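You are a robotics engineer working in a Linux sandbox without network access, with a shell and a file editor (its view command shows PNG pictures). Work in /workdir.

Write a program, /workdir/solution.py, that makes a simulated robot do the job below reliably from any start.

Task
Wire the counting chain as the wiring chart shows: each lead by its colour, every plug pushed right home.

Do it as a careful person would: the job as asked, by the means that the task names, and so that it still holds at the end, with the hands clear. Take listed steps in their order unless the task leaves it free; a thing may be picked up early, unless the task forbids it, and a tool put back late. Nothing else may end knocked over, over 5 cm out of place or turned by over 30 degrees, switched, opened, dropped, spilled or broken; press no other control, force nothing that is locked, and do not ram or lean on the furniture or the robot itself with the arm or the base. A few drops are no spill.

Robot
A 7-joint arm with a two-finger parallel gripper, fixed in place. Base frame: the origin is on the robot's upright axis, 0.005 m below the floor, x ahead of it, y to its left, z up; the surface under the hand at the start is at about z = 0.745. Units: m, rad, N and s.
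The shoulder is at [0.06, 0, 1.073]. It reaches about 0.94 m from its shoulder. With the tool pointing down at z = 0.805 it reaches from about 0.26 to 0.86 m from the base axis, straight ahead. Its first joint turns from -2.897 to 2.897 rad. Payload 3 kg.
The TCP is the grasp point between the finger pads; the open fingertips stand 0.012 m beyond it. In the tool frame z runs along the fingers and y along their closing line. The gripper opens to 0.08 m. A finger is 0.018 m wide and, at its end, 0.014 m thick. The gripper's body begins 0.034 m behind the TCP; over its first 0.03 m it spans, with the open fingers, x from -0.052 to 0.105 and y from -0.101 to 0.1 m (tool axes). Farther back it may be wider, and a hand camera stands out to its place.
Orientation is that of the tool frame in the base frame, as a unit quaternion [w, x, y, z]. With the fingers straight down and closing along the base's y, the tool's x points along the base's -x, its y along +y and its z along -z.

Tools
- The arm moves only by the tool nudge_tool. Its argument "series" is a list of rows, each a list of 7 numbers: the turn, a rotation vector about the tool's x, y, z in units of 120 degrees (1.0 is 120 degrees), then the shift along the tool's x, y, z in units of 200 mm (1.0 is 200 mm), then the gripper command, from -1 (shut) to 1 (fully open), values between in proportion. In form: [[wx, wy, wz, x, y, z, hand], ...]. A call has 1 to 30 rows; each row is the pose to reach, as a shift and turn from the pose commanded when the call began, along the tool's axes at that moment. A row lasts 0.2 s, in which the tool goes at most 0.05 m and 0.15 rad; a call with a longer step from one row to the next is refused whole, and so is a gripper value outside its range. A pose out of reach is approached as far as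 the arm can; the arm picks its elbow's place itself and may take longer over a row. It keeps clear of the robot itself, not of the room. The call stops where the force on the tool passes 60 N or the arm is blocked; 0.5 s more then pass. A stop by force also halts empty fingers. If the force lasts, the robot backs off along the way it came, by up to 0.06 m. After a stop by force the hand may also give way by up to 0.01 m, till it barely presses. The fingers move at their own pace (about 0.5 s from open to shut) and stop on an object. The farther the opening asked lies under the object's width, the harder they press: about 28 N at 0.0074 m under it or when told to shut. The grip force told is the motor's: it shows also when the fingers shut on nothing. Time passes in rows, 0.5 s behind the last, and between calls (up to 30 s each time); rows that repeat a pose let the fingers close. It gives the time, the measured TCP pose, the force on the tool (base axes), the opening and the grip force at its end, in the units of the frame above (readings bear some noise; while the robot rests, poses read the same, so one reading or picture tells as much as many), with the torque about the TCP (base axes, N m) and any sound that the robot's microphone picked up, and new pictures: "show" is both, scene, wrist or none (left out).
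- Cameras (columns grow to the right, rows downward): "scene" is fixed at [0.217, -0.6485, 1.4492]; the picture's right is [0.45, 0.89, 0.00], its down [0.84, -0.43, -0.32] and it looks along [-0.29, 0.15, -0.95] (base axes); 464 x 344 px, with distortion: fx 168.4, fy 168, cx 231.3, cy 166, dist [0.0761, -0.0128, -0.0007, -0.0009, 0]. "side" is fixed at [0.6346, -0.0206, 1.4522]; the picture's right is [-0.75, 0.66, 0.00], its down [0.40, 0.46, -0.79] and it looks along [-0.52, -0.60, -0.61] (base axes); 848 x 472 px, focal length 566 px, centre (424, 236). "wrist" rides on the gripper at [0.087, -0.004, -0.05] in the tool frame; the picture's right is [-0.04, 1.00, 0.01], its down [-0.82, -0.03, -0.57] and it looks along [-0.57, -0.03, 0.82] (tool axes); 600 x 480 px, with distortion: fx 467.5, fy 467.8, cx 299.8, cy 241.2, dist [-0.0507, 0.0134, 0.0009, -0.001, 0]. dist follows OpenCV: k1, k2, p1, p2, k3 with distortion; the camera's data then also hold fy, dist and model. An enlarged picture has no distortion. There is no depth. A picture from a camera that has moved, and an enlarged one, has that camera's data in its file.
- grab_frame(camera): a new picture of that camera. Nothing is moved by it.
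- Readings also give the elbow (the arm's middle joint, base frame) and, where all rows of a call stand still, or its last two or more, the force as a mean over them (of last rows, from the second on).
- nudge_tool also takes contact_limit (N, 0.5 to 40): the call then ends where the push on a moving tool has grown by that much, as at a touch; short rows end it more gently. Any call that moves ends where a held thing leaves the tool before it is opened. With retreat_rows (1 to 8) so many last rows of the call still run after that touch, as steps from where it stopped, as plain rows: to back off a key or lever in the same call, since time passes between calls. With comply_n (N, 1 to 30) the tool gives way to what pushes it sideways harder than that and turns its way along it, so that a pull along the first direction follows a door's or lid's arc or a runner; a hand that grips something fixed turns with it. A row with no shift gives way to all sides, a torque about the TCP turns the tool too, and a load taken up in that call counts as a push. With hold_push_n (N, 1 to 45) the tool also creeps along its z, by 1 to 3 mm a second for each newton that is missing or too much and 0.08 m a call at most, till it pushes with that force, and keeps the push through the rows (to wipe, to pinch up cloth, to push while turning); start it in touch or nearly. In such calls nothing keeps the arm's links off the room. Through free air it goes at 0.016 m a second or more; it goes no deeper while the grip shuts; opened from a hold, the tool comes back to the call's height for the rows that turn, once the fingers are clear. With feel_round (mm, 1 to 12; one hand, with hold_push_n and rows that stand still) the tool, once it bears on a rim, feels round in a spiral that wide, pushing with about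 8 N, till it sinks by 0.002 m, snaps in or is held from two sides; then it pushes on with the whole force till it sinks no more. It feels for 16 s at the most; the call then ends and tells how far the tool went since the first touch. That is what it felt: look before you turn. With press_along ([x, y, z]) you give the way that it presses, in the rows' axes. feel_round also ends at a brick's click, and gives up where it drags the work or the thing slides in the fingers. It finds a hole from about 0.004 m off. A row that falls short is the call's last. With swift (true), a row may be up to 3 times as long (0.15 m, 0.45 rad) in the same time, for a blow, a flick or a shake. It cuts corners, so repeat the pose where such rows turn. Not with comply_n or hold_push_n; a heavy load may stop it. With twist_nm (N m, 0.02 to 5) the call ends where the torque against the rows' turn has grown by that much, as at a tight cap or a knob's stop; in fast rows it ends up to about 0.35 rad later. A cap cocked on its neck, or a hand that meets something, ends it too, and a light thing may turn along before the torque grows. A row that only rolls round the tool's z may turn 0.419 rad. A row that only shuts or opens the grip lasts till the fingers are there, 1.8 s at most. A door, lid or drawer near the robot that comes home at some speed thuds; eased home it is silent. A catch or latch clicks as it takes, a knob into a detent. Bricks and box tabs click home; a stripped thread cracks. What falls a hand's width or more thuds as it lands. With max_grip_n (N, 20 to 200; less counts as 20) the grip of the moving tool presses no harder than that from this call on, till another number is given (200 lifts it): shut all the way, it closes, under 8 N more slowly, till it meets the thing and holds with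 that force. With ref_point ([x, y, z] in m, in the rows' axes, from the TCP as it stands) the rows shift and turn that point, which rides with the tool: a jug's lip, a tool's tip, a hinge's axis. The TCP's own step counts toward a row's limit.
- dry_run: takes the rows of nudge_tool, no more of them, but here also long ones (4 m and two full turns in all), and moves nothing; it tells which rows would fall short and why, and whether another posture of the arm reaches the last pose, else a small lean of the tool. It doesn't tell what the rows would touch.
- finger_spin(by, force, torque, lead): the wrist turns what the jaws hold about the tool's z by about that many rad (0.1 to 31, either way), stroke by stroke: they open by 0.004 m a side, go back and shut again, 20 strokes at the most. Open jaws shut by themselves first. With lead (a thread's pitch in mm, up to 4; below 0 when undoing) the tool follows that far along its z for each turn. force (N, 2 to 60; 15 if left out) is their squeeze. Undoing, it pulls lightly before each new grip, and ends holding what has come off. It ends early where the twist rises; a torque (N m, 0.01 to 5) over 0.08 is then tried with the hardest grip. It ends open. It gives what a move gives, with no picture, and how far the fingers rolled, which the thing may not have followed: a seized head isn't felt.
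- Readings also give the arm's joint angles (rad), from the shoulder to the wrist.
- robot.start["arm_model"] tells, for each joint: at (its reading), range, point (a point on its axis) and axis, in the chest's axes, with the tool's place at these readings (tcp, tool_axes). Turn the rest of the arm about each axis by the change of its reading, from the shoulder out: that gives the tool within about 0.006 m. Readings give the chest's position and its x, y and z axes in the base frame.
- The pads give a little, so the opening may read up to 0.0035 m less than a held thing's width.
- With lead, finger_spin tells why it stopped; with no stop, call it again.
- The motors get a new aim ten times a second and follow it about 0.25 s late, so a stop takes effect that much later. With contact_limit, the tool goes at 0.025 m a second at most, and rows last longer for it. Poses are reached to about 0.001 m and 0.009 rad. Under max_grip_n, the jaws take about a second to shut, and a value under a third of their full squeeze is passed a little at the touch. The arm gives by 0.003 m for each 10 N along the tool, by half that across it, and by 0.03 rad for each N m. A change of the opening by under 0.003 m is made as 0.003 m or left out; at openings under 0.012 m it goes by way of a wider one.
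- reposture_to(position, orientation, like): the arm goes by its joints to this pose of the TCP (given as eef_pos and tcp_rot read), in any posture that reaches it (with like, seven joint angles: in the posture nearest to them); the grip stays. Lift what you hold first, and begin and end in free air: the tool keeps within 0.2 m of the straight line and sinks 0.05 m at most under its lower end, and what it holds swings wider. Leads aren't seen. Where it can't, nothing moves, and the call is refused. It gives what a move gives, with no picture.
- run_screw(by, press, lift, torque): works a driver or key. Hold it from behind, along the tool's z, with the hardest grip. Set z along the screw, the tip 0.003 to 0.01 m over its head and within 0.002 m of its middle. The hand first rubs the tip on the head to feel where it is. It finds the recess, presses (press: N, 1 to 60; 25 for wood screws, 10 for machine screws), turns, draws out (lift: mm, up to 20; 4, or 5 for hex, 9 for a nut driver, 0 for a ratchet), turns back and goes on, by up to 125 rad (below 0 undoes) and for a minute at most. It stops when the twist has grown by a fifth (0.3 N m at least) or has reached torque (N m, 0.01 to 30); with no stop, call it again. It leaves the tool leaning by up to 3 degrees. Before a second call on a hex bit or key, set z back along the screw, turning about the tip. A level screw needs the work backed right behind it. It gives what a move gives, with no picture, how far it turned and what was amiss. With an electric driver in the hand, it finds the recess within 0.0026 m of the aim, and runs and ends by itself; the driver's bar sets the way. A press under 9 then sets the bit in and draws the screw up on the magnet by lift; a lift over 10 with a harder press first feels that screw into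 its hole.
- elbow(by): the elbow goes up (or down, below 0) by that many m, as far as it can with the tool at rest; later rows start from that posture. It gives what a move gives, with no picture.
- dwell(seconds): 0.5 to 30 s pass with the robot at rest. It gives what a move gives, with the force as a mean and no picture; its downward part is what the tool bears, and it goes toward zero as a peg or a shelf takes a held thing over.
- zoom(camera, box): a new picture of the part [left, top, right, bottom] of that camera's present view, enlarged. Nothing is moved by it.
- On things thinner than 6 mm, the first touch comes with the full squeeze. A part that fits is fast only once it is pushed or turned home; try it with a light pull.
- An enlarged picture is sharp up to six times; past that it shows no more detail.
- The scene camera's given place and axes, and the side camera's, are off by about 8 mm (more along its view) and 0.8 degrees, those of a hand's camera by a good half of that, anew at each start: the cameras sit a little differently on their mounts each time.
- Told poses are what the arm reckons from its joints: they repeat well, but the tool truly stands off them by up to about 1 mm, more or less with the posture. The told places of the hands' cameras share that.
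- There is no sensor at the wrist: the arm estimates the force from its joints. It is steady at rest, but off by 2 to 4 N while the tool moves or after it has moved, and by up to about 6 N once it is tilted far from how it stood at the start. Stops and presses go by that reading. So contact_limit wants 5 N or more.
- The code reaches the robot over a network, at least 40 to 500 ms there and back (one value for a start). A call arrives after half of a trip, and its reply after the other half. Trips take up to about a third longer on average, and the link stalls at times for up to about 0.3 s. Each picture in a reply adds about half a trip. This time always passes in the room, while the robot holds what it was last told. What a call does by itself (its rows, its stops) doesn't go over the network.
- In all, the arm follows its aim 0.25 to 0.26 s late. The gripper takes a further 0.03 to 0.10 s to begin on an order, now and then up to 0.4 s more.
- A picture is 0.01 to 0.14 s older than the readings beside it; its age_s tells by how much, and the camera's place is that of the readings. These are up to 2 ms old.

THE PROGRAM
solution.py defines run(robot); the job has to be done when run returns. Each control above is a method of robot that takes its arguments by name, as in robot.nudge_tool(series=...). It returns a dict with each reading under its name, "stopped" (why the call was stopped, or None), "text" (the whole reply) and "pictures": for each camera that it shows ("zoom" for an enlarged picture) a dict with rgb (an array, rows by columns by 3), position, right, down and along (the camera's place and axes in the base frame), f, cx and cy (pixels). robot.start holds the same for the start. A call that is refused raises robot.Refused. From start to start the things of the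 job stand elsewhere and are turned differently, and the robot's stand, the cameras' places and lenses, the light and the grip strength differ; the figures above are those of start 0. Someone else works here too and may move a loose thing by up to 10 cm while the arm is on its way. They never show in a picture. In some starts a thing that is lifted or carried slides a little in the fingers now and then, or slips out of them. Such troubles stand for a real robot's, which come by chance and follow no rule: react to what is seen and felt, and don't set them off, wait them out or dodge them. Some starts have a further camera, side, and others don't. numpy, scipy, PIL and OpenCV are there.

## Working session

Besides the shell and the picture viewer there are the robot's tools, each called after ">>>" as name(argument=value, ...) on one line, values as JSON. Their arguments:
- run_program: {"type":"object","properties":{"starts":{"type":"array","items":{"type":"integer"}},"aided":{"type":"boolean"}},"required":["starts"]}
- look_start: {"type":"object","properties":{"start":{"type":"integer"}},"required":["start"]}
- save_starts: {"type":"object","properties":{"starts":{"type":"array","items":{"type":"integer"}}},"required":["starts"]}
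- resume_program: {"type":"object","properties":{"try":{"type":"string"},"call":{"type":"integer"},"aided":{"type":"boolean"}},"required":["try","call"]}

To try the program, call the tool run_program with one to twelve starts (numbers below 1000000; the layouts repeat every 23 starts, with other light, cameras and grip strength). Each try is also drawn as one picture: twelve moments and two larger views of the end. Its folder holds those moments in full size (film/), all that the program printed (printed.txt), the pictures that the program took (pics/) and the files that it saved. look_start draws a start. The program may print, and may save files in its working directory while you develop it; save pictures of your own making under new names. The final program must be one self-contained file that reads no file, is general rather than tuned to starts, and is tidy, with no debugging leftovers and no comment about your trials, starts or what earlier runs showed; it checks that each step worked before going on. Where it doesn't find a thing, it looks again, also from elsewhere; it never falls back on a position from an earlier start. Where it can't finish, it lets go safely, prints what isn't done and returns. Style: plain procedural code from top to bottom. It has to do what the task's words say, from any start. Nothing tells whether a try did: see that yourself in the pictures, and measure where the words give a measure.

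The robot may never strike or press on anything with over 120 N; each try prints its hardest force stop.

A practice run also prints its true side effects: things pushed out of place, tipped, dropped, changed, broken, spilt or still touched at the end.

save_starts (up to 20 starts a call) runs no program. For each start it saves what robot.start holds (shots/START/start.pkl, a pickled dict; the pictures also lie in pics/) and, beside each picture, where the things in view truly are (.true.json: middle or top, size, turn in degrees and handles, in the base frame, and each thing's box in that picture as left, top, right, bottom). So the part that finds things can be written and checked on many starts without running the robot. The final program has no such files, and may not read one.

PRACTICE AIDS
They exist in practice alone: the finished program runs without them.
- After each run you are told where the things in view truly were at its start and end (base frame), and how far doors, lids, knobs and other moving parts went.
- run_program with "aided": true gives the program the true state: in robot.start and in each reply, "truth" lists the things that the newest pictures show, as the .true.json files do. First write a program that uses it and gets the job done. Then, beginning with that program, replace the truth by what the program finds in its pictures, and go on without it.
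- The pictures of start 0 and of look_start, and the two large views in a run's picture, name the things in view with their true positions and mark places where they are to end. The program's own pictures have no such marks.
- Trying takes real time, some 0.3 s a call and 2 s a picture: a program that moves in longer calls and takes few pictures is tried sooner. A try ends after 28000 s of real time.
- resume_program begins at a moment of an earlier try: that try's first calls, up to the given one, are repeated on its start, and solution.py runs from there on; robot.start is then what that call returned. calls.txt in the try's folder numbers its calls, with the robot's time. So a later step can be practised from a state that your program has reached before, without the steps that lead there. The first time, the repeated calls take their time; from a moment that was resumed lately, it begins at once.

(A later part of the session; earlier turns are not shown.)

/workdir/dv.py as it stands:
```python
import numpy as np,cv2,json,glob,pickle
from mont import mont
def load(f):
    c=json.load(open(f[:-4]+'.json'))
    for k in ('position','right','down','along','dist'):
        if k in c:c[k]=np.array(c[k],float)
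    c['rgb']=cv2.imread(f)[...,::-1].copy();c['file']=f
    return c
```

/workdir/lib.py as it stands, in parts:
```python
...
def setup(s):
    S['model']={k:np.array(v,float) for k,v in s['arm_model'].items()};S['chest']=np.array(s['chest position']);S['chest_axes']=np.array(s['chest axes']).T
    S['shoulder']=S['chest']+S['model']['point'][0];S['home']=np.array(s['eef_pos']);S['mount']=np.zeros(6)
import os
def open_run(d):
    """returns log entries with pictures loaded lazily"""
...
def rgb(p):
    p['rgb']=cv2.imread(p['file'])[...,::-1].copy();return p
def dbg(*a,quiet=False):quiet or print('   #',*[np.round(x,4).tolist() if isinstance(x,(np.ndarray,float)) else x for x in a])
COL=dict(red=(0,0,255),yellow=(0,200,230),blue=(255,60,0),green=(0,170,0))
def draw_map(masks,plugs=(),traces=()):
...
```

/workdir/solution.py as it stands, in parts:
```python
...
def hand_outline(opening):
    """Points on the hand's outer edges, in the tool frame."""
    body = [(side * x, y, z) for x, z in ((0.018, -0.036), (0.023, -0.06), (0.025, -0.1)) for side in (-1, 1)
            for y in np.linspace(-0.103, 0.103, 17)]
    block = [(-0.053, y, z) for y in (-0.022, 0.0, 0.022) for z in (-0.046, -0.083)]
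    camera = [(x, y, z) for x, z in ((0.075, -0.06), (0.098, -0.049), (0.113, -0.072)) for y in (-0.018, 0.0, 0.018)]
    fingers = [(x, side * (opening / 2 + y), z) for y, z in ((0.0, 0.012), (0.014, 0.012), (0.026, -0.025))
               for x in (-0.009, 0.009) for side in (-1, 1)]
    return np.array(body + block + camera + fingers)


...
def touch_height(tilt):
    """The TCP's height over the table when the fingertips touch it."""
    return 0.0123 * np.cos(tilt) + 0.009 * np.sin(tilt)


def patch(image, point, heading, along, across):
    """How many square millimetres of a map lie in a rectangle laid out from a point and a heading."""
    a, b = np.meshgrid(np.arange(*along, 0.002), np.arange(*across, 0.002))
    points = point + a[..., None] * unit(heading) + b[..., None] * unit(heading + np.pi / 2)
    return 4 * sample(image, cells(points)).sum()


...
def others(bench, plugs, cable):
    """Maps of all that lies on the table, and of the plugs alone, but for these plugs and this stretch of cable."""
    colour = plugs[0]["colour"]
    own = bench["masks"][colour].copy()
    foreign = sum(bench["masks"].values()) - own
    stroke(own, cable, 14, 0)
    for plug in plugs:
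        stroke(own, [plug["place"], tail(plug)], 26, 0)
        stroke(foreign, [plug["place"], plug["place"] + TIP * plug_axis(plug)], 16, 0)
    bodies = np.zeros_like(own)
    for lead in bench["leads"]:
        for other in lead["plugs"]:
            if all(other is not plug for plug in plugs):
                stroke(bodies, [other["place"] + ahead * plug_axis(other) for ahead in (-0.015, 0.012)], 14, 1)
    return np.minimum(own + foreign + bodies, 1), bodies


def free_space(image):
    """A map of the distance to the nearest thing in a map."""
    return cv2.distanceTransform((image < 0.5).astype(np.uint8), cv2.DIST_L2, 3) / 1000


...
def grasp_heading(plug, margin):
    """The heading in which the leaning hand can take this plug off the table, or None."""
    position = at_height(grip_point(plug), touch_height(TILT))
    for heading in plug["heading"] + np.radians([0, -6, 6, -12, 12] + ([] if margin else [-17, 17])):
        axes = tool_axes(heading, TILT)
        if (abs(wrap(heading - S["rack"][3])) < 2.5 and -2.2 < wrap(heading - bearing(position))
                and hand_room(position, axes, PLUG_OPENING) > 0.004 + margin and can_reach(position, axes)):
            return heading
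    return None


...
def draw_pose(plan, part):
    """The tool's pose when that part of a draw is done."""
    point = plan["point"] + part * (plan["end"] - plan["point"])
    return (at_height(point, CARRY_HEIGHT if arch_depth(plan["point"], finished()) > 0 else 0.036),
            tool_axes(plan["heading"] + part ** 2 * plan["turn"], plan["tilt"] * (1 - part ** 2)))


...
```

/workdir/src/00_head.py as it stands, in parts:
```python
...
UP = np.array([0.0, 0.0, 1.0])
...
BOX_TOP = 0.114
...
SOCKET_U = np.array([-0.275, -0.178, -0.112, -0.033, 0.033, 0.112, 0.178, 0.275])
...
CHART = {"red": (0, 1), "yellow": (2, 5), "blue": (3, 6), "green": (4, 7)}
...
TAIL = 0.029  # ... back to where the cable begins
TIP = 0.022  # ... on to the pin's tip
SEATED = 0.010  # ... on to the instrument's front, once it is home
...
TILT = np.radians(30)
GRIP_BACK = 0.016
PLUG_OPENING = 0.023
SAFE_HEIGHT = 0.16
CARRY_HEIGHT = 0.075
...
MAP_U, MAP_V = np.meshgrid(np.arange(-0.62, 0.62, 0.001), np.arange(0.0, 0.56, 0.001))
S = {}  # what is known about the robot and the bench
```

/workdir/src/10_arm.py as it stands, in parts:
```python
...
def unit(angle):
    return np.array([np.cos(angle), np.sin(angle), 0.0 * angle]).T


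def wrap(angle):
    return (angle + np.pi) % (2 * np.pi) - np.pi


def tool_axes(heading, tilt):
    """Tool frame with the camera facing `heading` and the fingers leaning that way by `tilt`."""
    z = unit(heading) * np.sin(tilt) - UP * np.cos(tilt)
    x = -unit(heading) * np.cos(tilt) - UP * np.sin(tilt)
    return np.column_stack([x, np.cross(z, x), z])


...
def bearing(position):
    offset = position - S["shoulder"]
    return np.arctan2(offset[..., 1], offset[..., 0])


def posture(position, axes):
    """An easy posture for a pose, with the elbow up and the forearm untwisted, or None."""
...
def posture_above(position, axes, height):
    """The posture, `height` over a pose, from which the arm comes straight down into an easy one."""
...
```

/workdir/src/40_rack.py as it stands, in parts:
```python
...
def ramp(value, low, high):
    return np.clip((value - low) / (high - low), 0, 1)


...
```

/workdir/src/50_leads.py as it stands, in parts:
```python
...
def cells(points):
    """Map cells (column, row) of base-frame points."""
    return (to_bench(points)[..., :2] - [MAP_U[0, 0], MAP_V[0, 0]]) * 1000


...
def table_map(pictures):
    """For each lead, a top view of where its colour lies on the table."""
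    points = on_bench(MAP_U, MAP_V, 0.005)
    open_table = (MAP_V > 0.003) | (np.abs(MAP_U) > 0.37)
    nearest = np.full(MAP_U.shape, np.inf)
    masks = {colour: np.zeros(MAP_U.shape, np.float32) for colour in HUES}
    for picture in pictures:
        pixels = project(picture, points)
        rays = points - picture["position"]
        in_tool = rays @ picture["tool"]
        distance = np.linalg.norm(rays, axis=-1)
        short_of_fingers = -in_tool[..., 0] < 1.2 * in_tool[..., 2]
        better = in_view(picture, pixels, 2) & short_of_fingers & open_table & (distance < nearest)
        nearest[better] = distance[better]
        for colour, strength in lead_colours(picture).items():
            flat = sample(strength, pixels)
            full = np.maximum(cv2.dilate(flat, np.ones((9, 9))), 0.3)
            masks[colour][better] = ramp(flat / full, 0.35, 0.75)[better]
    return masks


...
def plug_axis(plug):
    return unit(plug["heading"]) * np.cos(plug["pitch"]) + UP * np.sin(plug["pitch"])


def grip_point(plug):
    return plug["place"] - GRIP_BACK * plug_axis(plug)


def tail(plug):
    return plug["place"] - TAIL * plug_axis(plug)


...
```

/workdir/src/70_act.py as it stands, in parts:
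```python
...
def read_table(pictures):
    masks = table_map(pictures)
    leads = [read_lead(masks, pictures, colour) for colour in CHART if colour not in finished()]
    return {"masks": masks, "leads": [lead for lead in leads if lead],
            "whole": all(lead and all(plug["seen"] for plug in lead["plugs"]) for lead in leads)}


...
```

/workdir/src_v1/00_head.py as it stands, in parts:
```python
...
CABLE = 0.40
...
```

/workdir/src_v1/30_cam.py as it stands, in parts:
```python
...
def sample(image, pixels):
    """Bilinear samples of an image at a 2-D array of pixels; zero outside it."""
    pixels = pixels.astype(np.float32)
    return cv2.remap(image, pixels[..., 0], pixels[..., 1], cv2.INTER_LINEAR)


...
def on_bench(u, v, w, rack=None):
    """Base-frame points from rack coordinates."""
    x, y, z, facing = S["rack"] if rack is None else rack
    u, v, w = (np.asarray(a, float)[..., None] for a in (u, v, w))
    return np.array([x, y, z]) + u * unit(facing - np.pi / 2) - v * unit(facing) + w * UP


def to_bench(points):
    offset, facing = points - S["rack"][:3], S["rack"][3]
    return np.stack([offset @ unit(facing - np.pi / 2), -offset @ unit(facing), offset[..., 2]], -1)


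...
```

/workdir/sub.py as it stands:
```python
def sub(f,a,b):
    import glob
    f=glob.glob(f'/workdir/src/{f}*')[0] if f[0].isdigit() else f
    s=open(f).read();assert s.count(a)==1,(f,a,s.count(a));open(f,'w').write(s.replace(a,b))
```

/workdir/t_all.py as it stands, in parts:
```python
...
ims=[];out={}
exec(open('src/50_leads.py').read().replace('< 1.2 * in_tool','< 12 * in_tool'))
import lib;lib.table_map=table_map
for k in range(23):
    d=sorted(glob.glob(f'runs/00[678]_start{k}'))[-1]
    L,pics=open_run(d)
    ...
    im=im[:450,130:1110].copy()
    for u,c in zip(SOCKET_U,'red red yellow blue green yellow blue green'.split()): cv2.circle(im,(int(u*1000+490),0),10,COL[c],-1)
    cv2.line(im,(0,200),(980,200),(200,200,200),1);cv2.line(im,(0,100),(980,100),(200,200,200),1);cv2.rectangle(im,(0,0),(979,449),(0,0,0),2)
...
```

```bash
cd /workdir && cp -r src src_v2 && cat sub.py && cat > src/60_plan.py <<'EOF'
# ---------------------------------------------------------------- room for the hand

def hand_outline(opening):
    """Points on the hand's outer edges, in the tool frame."""
    body = [(side * x, y, z) for x, z in ((0.018, -0.036), (0.023, -0.06), (0.025, -0.1)) for side in (-1, 1)
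            for y in np.linspace(-0.103, 0.103, 17)]
    block = [(-0.053, y, z) for y in (-0.022, 0.0, 0.022) for z in (-0.046, -0.083)]
    camera = [(x, y, z) for x, z in ((0.075, -0.06), (0.098, -0.049), (0.113, -0.072)) for y in (-0.018, 0.0, 0.018)]
    fingers = [(x, side * (opening / 2 + y), z) for y, z in ((0.0, 0.012), (0.014, 0.012), (0.026, -0.025))
               for x in (-0.009, 0.009) for side in (-1, 1)]
    return np.array(body + block + camera + fingers)


def clearance(points, earlier=()):
    """The least distance from a set of points to the rack, the plugs in it and the table's two ends.

    Here and below, the leads named in `earlier` are taken to be plugged in by then."""
    blocks = [(-0.33, 0.33, 0.0, BOX_TOP), (-0.21, -0.08, -0.03, 0.165), (-0.362, 0.362, 0.006, 0.012),
              (-9.0, -TABLE_END, 9.0, 9.0), (TABLE_END, 9.0, 9.0, 9.0)]
    blocks += [(SOCKET_U[socket] - 0.008, SOCKET_U[socket] + 0.008, 0.05, 0.053)
               for socket in S["plugged"].union(*(CHART[colour] for colour in earlier))]
    u, v, w = np.moveaxis(to_bench(points), -1, 0)
    return np.min([np.maximum(np.maximum(left - u, u - right), np.maximum(v - front, w - top)).min(-1)
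                   for left, right, front, top in blocks], axis=0)


def hand_room(position, axes, opening, earlier=()):
    return clearance(position + hand_outline(opening) @ axes.T, earlier)


def at_height(point, height):
    return np.r_[point[:2], S["rack"][2] + height]


def touch_height(tilt):
    """The TCP's height over the table when the fingertips touch it."""
    return 0.0123 * np.cos(tilt) + 0.009 * np.sin(tilt)


def patch(image, point, heading, along, across):
    """How many square millimetres of a map lie in a rectangle laid out from a point and a heading."""
    a, b = np.meshgrid(np.arange(*along, 0.002), np.arange(*across, 0.002))
    points = point + a[..., None] * unit(heading) + b[..., None] * unit(heading + np.pi / 2)
    return 4 * sample(image, cells(points)).sum()


def stroke(image, points, width, value):
    cv2.polylines(image, [np.rint(cells(np.array(points))).astype(np.int32)], False, value, width)


def others(bench, plugs, cable, earlier=()):
    """Maps of all that lies on the table, and of the plugs alone, but for these plugs and this stretch of cable."""
    own, bodies = bench["masks"][plugs[0]["colour"]].copy(), np.zeros(MAP_U.shape, np.float32)
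    foreign = sum(mask for colour, mask in bench["masks"].items() if colour not in earlier) - own
    stroke(own, cable, 14, 0)
    for plug in plugs:
        stroke(own, [plug["place"], tail(plug)], 26, 0)
        stroke(foreign, [plug["place"], plug["place"] + TIP * plug_axis(plug)], 16, 0)
    for lead in bench["leads"]:
        for other in lead["plugs"]:
            if lead["colour"] not in earlier and all(other is not plug for plug in plugs):
                stroke(bodies, [other["place"] + ahead * plug_axis(other) for ahead in (-0.015, 0.012)], 14, 1)
    return np.minimum(own + foreign + bodies, 1), bodies


def free_space(image):
    """A map of the distance to the nearest thing in a map."""
    return cv2.distanceTransform((image < 0.5).astype(np.uint8), cv2.DIST_L2, 3) / 1000


def finished():
    return [colour for colour, sockets in CHART.items() if S["plugged"].issuperset(sockets)]


def arch_depth(points, earlier=()):
    """How deep points lie in the ground that the plugged leads hang over."""
    u, v, _ = np.moveaxis(to_bench(points), -1, 0)
    depth = np.full(u.shape, -1.0)
    for colour in finished() + list(earlier):
        left, right = SOCKET_U[list(CHART[colour])]
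        depth = np.maximum(depth, np.minimum(np.minimum(u - left, right - u) + 0.01, 0.225 - 0.24 * (right - left) - v))
    return depth


def repeats(kind, point):
    return sum(done == kind and np.linalg.norm((place - point)[:2]) < 0.015 for done, place in S["tried"])


def can_reach(point, heading, tilt):
    """Whether the hand can come straight down onto this point of the table."""
    key = (*point[:2].round(3), round(heading, 2), tilt)
    if key not in S["reach"]:
        S["reach"][key] = posture_above(at_height(point, 0.01), tool_axes(heading, tilt), SAFE_HEIGHT - 0.01) is not None
    return S["reach"][key]


# ---------------------------------------------------------------- choosing what to do

def grasp_heading(plug, margin, earlier=()):
    """The heading in which the leaning hand can take this plug off the table, or None."""
    position = at_height(grip_point(plug), touch_height(TILT))
    for heading in plug["heading"] + np.radians([0, -6, 6, -12, 12] + ([] if margin else [-17, 17])):
        if (abs(wrap(heading - S["rack"][3])) < 2.7 and -2.2 < wrap(heading - bearing(position))
                and hand_room(position, tool_axes(heading, TILT), PLUG_OPENING, earlier) > 0.004 + margin
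                and can_reach(position, heading, TILT)):
            return heading
    return None


def awkwardness(bench, plug, earlier=()):
    """From 0 to 4: how ill a plug lies to be taken as it is; from 2.5 on it has to be drawn clear first."""
    if not plug["seen"] or grasp_heading(plug, 0.003, earlier) is None:
        return 4.0
    everything, bodies = others(bench, [plug], plug["cable"][:16], earlier)
    point, span = grip_point(plug), PLUG_OPENING / 2 + 0.015
    area = (patch(everything, point, plug["heading"], (-0.008, 0.012), (-span, span))
            + patch(bodies, point, plug["heading"], (-0.012, 0.018), (-span, span))
            + patch(bodies, point, plug["heading"], (-0.12, -0.1), (-0.016, 0.016)))
    return min(4.0, area / 5 + 1.3 * repeats("plug", plug["place"]))


def lie_cost(spots, headings, space, earlier=()):
    """How badly a plug would lie with its barrel at each of these spots."""
    ahead, aside, above = (hand_outline(PLUG_OPENING) @ tool_axes(0.0, TILT).T).T[..., None]
    room = clearance(spots[:, None] + ahead * unit(headings)[:, None] + aside * unit(headings + np.pi / 2)[:, None]
                     + (above + 0.013) * UP, earlier)
    at_grip, at_sleeve = sample(space, cells(np.stack([spots, spots + 0.025 * unit(headings)])))
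    radius, slant = np.linalg.norm((spots - S["shoulder"])[:, :2], axis=1), wrap(headings - bearing(spots))
    return (3 * ramp(room, 0.04, 0.0) + 20 * np.maximum(-room, 0)
            + 2 * ramp(at_grip, 0.035, 0.015) + ramp(at_grip, 0.07, 0.03) + 0.5 * ramp(at_sleeve, 0.03, 0.008)
            + 3 * ramp(np.abs(slant - 0.2), 1.7, 2.6) + 3 * ramp(radius - 0.1 * np.cos(slant), 0.72, 0.80)
            + 3 * ramp(radius + 0.25 * np.minimum(slant ** 2, 0.7), 0.56, 0.48)
            + 4 * ramp(arch_depth(spots, earlier), -0.05, 0.02))


def plan_landing(bench, lead, earlier=()):
    """How to lay a hoisted lead down on the way to a socket: (cost, that socket, its course from the free end)."""
    space = free_space(others(bench, lead["plugs"], lead["cable"], earlier)[0])
    left, right = CHART[lead["colour"]]
    side, skew, bend = (a.ravel() for a in np.meshgrid((1, -1), np.arange(-0.6, 0.81, 0.1), np.arange(0.8, 2.61, 0.1)))
    sockets = np.where(side > 0, left, right)
    arc = np.arange(0, CABLE + TAIL + TIP, 0.005)
    headings = S["rack"][3] + np.pi + side * (skew + bend * np.minimum(arc / CABLE, 1)[:, None])
    courses = on_bench(SOCKET_U[sockets], SEATED + TAIL, 0) + np.cumsum(0.005 * unit(headings.T), axis=0)
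    costs = lie_cost(courses[-8], headings[-1], space, earlier) + (skew - 0.1) ** 2 + 0.5 * (bend - 1.6) ** 2
    best = costs.argmin()
    return costs[best], sockets[best], courses[::-1, best]


def hold_options(point, course, on_barrel, in_the_way, own):
    """Ways to take hold of a cable or barrel that runs this way, the best first: (cost, heading, slant, tilt, opening)."""
    holds = []
    for slant in np.radians([0, -15, 15] if on_barrel else [0, -20, 20, -35, 35, -50, 50, -60, 60, -70, 70]):
        for tilt, half_finger in ((0.0, 0.009), (0.45, 0.005)):
            opening = 2 * ((0.0115 if on_barrel else 0.007) + half_finger * abs(np.sin(slant))) / np.cos(slant)
            for heading in course + slant + np.array([0, np.pi]):
                if (opening > 0.08 or not -1.8 < wrap(heading - bearing(point)) < 2.2
                        or hand_room(at_height(point, touch_height(tilt)), tool_axes(heading, tilt), opening) < 0.005):
                    continue
                along, inner = (-half_finger - 0.002, half_finger + 0.003), opening / 2
                area = (patch(in_the_way, point, heading, along, (-inner - 0.017, inner + 0.017))
                        + patch(own, point, heading, along, (inner, inner + 0.015))
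                        + patch(own, point, heading, along, (-inner - 0.015, -inner)))
                holds.append((slant ** 2 + 2 * tilt + 5 * min(1.0, area / 50), heading, slant, tilt, opening))
    return sorted(holds)


def draw_pose(plan, part):
    """The tool's pose when that part of a draw is done."""
    return (at_height(plan["point"] + part * (plan["end"] - plan["point"]), plan["height"]),
            tool_axes(plan["heading"] + part ** 2 * plan["turn"], plan["tilt"] * (1 - part ** 2)))


def draw_options(bench, lead, plug):
    """Ways to draw a plug, by its barrel or by the cable close behind it, to where it can be taken."""
    cable, own, facing = plug["cable"], bench["masks"][plug["colour"]], S["rack"][3]
    everything, bodies = others(bench, [plug], cable[:40])
    space = free_space(everything)
    showing = sample(cv2.dilate(own, np.ones((3, 3))), cells(cable)[None])[0] > 0.5
    places = [(cable[i], direction(cable[i - 2] - cable[i + 2]), 0.005 * i)
              for i in range(3, min(32, len(cable) - 2), 2) if showing[i - 1:i + 2].all()]
    if plug["seen"]:
        places.append((at_height(plug["place"] - 0.01 * plug_axis(plug), 0.002), plug["heading"], 0.01 - TAIL))
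    lengths, turns = (a.ravel() for a in np.meshgrid(np.arange(0.03, 0.28, 0.015), np.radians(np.arange(0, 360, 10))))
    plans = []
    for point, course, behind in places:
        on_barrel, ends = behind < 0, point + lengths[:, None] * unit(turns)
        # The cable swings about a point further back; the plug is laid down nearly in line with it.
        pivot = cable[min(len(cable) - 1, int((behind + 0.2) / 0.005))]
        relaxed = wrap(direction(ends - pivot) - facing)
        headings = facing + relaxed - np.sign(relaxed) * np.clip(np.abs(relaxed) - 1.4, 0, 0.8)
        slack = np.linalg.norm(point - pivot) - np.linalg.norm(ends - pivot, axis=1)
        costs = (lie_cost(ends + (behind + TAIL - GRIP_BACK) * unit(headings), headings, space)
                 + 15 * max(0.0, behind - 0.02) + 0.5 * on_barrel + 2 * repeats("draw", point)
                 + 4 * ramp(arch_depth(point), -0.02, 0.02) + 5 * lengths + ramp(lengths, 0.07, 0.03)
                 + 2 * ramp(slack, 0.0, 0.1) + ramp(sample(space, cells(ends)[None])[0], 0.02, 0.008))
        if lead["anchor"] is not None:
            costs[np.linalg.norm(ends - lead["anchor"], axis=1) > CABLE - behind - 0.02] = np.inf
        for cost, heading, slant, tilt, opening in hold_options(point, course, on_barrel,
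                                                                bodies if on_barrel else everything, own)[:2]:
            for choice in np.argsort(costs)[:4]:
                wanted = wrap(headings[choice] - course) - slant
                off = wrap(heading - bearing(point)) + wrap(bearing(point) - bearing(ends[choice]))
                turn = np.clip(off + wanted, -1.8, 2.4) - off
                plans.append({"cost": costs[choice] + cost + abs(wanted - turn), "plug": plug, "on_barrel": on_barrel,
                              "point": point, "end": ends[choice], "heading": heading, "turn": turn, "tilt": tilt,
                              "opening": opening, "height": CARRY_HEIGHT if arch_depth(point) > 0 else 0.04})
                dbg(plans[-1].update(s=round(behind * 1000), final=round(np.degrees(wrap(headings[choice] - facing)))), quiet=True)
    return plans


def plan_draw(bench, lead):
    """The best way to draw one of a lead's plugs clear that the arm can follow, or None."""
    plans = [plan for plug in lead["plugs"] for plan in draw_options(bench, lead, plug) if np.isfinite(plan["cost"])]
    for plan in sorted(plans, key=lambda plan: plan["cost"]):
        way = [draw_pose(plan, part) for part in np.linspace(0, 1, 10)]
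        if (all(hand_room(*pose, 0.02) > 0.005 for pose in way) and posture(*way[5]) is not None
                and can_reach(plan["point"], plan["heading"], plan["tilt"])
                and can_reach(plan["end"], plan["heading"] + plan["turn"], 0.0)):
            return plan
    return None


def best_plug(bench, lead, earlier=()):
    """The plug to take a lead by, and the trouble to be expected with it."""
    def trouble(plug):
        pinned = any(np.linalg.norm(spots - plug["place"], axis=1).min() < 0.06
                     for colour, spots in lead["under"].items() if colour not in earlier)
        awkward = awkwardness(bench, plug, earlier)
        cornered = ramp(to_bench(plug["place"])[1], 0.1, 0.02) * (1 + len(earlier))
        return awkward + 2 * (awkward >= 2.5) * cornered + 2 * pinned + 3 * ramp(
            arch_depth(plug["cable"][:20], earlier), -0.05, 0.02)[[0, -1]] @ [1.5, 0.5]

    return min(((plug, trouble(plug)) for plug in lead["plugs"]), key=lambda choice: choice[1])


def rank_leads(bench):
    """The leads that are left, each ranked by the least trouble that all of them give if it comes first."""
    leads = {lead["colour"]: lead for lead in bench["leads"]}

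    @functools.lru_cache(maxsize=None)
    def trouble(colour, earlier):
        lead, done = leads[colour], earlier | {colour}
        return (best_plug(bench, lead, earlier)[1] + min(3.0, plan_landing(bench, lead, earlier)[0])
                + 3 * len(lead["under"].keys() - earlier) + 8 * max(0.0, arch_depth(lead["cable"], earlier).max())
                + min((trouble(other, done) for other in leads.keys() - done), default=0.0))

    def rank(lead):
        setbacks = max(0, S["steps"].count(lead["colour"]) - 5)
        dbg(lead["colour"], *[(p["seen"], to_bench(p["place"])[:2].round(3).tolist(), round(np.degrees(wrap(p["heading"] - S["rack"][3]))), round(float(awkwardness(bench, p)), 1)) for p in lead["plugs"]], 'len', len(lead["cable"]), 'under', *lead["under"], 'trouble', float(trouble(lead["colour"], frozenset())))
        return trouble(lead["colour"], frozenset()) - 20 * (lead["anchor"] is not None) + 8 * setbacks

    return sorted(bench["leads"], key=rank)


def choose_step(bench):
    """The next thing to do, as a function and its plan, or None."""
    for lead in rank_leads(bench):
        plug = best_plug(bench, lead)[0]
        plan = plan_draw(bench, lead) if awkwardness(bench, plug) >= 2.5 else None
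        if plan is not None:
            return draw_clear, plan
        if plug["seen"] and repeats("plug", plug["place"]) < 4 and grasp_heading(plug, 0.0) is not None:
            if lead["anchor"] is not None:
                return plug_in, {"plug": plug, "socket": min(set(CHART[lead["colour"]]) - S["plugged"]), "course": None}
            _, socket, course = plan_landing(bench, lead)
            return plug_in, {"plug": plug, "socket": socket, "course": course}
    return None


EOF
python3 - <<'EOF'
from sub import sub
sub('00','import cv2','import functools\n\nimport cv2')
sub('00','SOCKET_HEIGHT = 0.045\n','SOCKET_HEIGHT = 0.045\nTABLE_END = 0.57  # the hand keeps within this of the rack\'s middle\n')
sub('00',"once it is home\n","once it is home\nCABLE = 0.39\n")
sub('00',"CARRY_HEIGHT = 0.075\n","CARRY_HEIGHT = 0.075\nHOIST_HEIGHT = 0.48  # a lead that is held by one plug hangs clear of the table\n")
sub('10','def wrap(angle):','def direction(vector):\n    return np.arctan2(vector[..., 1], vector[..., 0])\n\n\ndef wrap(angle):')
sub('10','''    offset = position - S["shoulder"]
    return np.arctan2(offset[..., 1], offset[..., 0])''','''    return direction(position - S["shoulder"])''')
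sub('85','''S["plugged"], S["tried"], S["drawn"], S["offsets"] = set(), [], [], [np.zeros(2)]''','''S["plugged"], S["tried"], S["steps"], S["reach"], S["offsets"] = set(), [], [], {}, [np.zeros(2)]''')
sub('70','''    for plug, socket in zip(sorted(plugs, key=lambda plug: to_bench(plug["place"])[0]), empty):
        plug["socket"] = socket
    return {"colour": colour, "cable": cable, "plugs": plugs, "anchor": anchor}''','''    dense = ndimage.zoom(cable, (4, 1), order=1)
    shown = {other: sample(mask, cells(dense)[None])[0] for other, mask in masks.items()}
    under = {other: dense[shown[other] > shown[colour] + 0.4] for other in masks}
    return {"colour": colour, "cable": cable, "plugs": plugs, "anchor": anchor,
            "under": {other: spots for other, spots in under.items() if len(spots)}}''')
sub('70',"its cable, and its loose plugs with their sockets.","its cable, its loose plugs and where others lie over it.")
EOF
cat > t_all2.py <<'EOF'
from lib import *
import lib
exec(open('src/50_leads.py').read().replace('< 1.2 * in_tool','< 12 * in_tool'));lib.table_map=table_map
lib.dbg=lambda *a,**k:0
ims=[]
for k in (map(int,sys.argv[1:]) if sys.argv[1:] else range(23)):
    d=sorted(glob.glob(f'runs/00[678]_start{k}'))[-1]
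    L,pics=open_run(d)
    ps=[rgb(p) for p in pics[-2:]]
    S["plugged"], S["tried"], S["steps"],S['reach']=set(), [], [],{}
    b=read_table(ps)
    im=draw_map(b['masks']);txt='';t=time.time()
    print(k,{l['colour'][0]:''.join(c[0] for c in l['under']) for l in b['leads'] if l['under']},end=' ')
    while b['leads']:
        f,p=choose_step(b);c=p['plug']['colour'];txt+=c[0]
        px=lambda q:cells(np.array(q)).round().astype(int)
        if f is draw_clear:
            cv2.arrowedLine(im,*px([p['point'],p['end']]),(0,0,0),2,tipLength=.1);txt+='*'
            print(f"{c[0]}*({p['cost']:.1f} s{p['s']} o{p['opening']*1000:.0f} t{p['tilt']} f{p['final']})",end='')
        else:
            cv2.circle(im,px(p['plug']['place']),25,(0,0,0),1);print(c[0],end='')
        cost,s,course=plan_landing(b,next(l for l in b['leads'] if l['colour']==c));print(f'[{cost:.1f}]',end=' ')
        for q in px(course)[::4]:cv2.circle(im,q,1,COL[c],-1)
        cv2.circle(im,px(course[7]),10,COL[c],1)
        S['plugged']|=set(CHART[c]);b['masks'][c]*=0;b['leads']=[l for l in b['leads'] if l['colour']!=c]
        for l in b['leads']:l['under'].pop(c,None)
    print('%.0fs'%(time.time()-t))
    im=im[:450,130:1110].copy()
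    for u,c in zip(SOCKET_U,'red red yellow blue green yellow blue green'.split()): cv2.circle(im,(int(u*1000+490),0),10,COL[c],-1)
    cv2.rectangle(im,(0,0),(979,449),(0,0,0),2)
    cv2.putText(im,f"{k} {txt}",(10,435),0,1.3,(0,0,0),2)
    ims.append(cv2.resize(cv2.erode(im,np.ones((2,2))),None,fx=.42,fy=.42,interpolation=cv2.INTER_AREA))
while len(ims)%4: ims.append(ims[0]*0+255)
cv2.imwrite('v/a.png',np.vstack([np.hstack(ims[i:i+4]) for i in range(0,len(ims),4)]))
EOF
time python3 t_all2.py
```

```text
def sub(f,a,b):
    import glob
    f=glob.glob(f'/workdir/src/{f}*')[0] if f[0].isdigit() else f
    s=open(f).read();assert s.count(a)==1,(f,a,s.count(a));open(f,'w').write(s.replace(a,b))
0 {'r': 'yg'} y*(3.1 s35 o45 t0.45 f-80)[0.0] g[0.0] r[0.0] b[0.0] 1s
1 {'y': 'r'} r[0.0] y*(2.1 s55 o43 t0.0 f-80)[0.1] g[0.0] b[0.0] 1s
2 {} g*(0.9 s-19 o23 t0.0 f80)[0.0] y[0.0] r[0.0] b[0.0] 2s
3 {'r': 'y', 'b': 'g'} y[0.0] r*(0.7 s15 o30 t0.0 f-80)[0.0] g[0.0] b[0.0] 2s
4 {'g': 'b'} y*(1.3 s15 o21 t0.0 f-80)[0.1] b[0.0] r[0.0] g[0.0] 1s
5 {'g': 'y'} y*(1.1 s15 o30 t0.0 f-80)[0.0] r[0.0] g[0.0] b[0.0] 1s
6 {'r': 'yg', 'y': 'g', 'g': 'ry'} g*(1.2 s-19 o23 t0.0 f-80)[0.0] y[0.0] r[0.0] b[0.0] 1s
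7 {} y*(3.2 s25 o45 t0.45 f98)[0.0] r[0.0] b[0.0] g[0.0] 1s
8 {'y': 'r'} r*(0.6 s15 o21 t0.0 f-80)[0.0] g[0.0] y*(1.0 s35 o21 t0.0 f80)[0.0] b[0.0] 2s
9 {'g': 'b'} r[0.0] y*(0.5 s15 o21 t0.0 f-87)[0.0] b[0.0] g[0.0] 2s
10 {} r[0.0] y*(1.2 s15 o43 t0.0 f-80)[0.1] g[0.0] b[0.0] 1s
11 {'r': 'y', 'g': 'ry'} r*(0.6 s15 o21 t0.0 f-80)[0.0] y[0.0] b[0.0] g*(0.6 s15 o21 t0.0 f80)[0.0] 2s
12 {'b': 'g', 'g': 'b'} y[0.1] r[0.0] b[0.0] g[0.0] 1s
13 {'r': 'yg', 'y': 'r'} y*(1.0 s35 o30 t0.0 f-80)[0.1] b[0.0] g[0.0] r[0.0] 1s
14 {'y': 'r'} r[0.0] y[0.1] g[0.0] b[0.0] 2s
15 {'r': 'b', 'b': 'g', 'g': 'ryb'} y[0.0] b[0.0] r[0.0] g[0.0] 1s
16 {'y': 'g'} g[0.0] y*(1.0 s25 o21 t0.0 f81)[0.0] r[0.0] b[0.0] 1s
17 {'r': 'b', 'y': 'rb', 'g': 'y'} b[0.0] y[0.0] g[0.0] r[0.0] 1s
18 {} r*(2.4 s45 o43 t0.0 f-80)[0.0] y[0.0] g[0.0] b[0.0] 1s
19 {} r*(0.9 s-19 o29 t0.0 f80)[0.0] y[0.1] g[0.0] b[0.0] 1s
20 {'y': 'g'} g*(1.2 s15 o21 t0.0 f-80)[0.1] y[0.0] r[0.0] b[0.0] 1s
21 {'y': 'r'} r[0.0] y*(2.3 s55 o43 t0.0 f-88)[0.0] g[0.0] b[0.0] 1s
22 {} y[0.0] r[0.0] g[0.0] b[0.0] 1s
real	0m58.692s
user	0m56.927s
sys	0m1.699s
```

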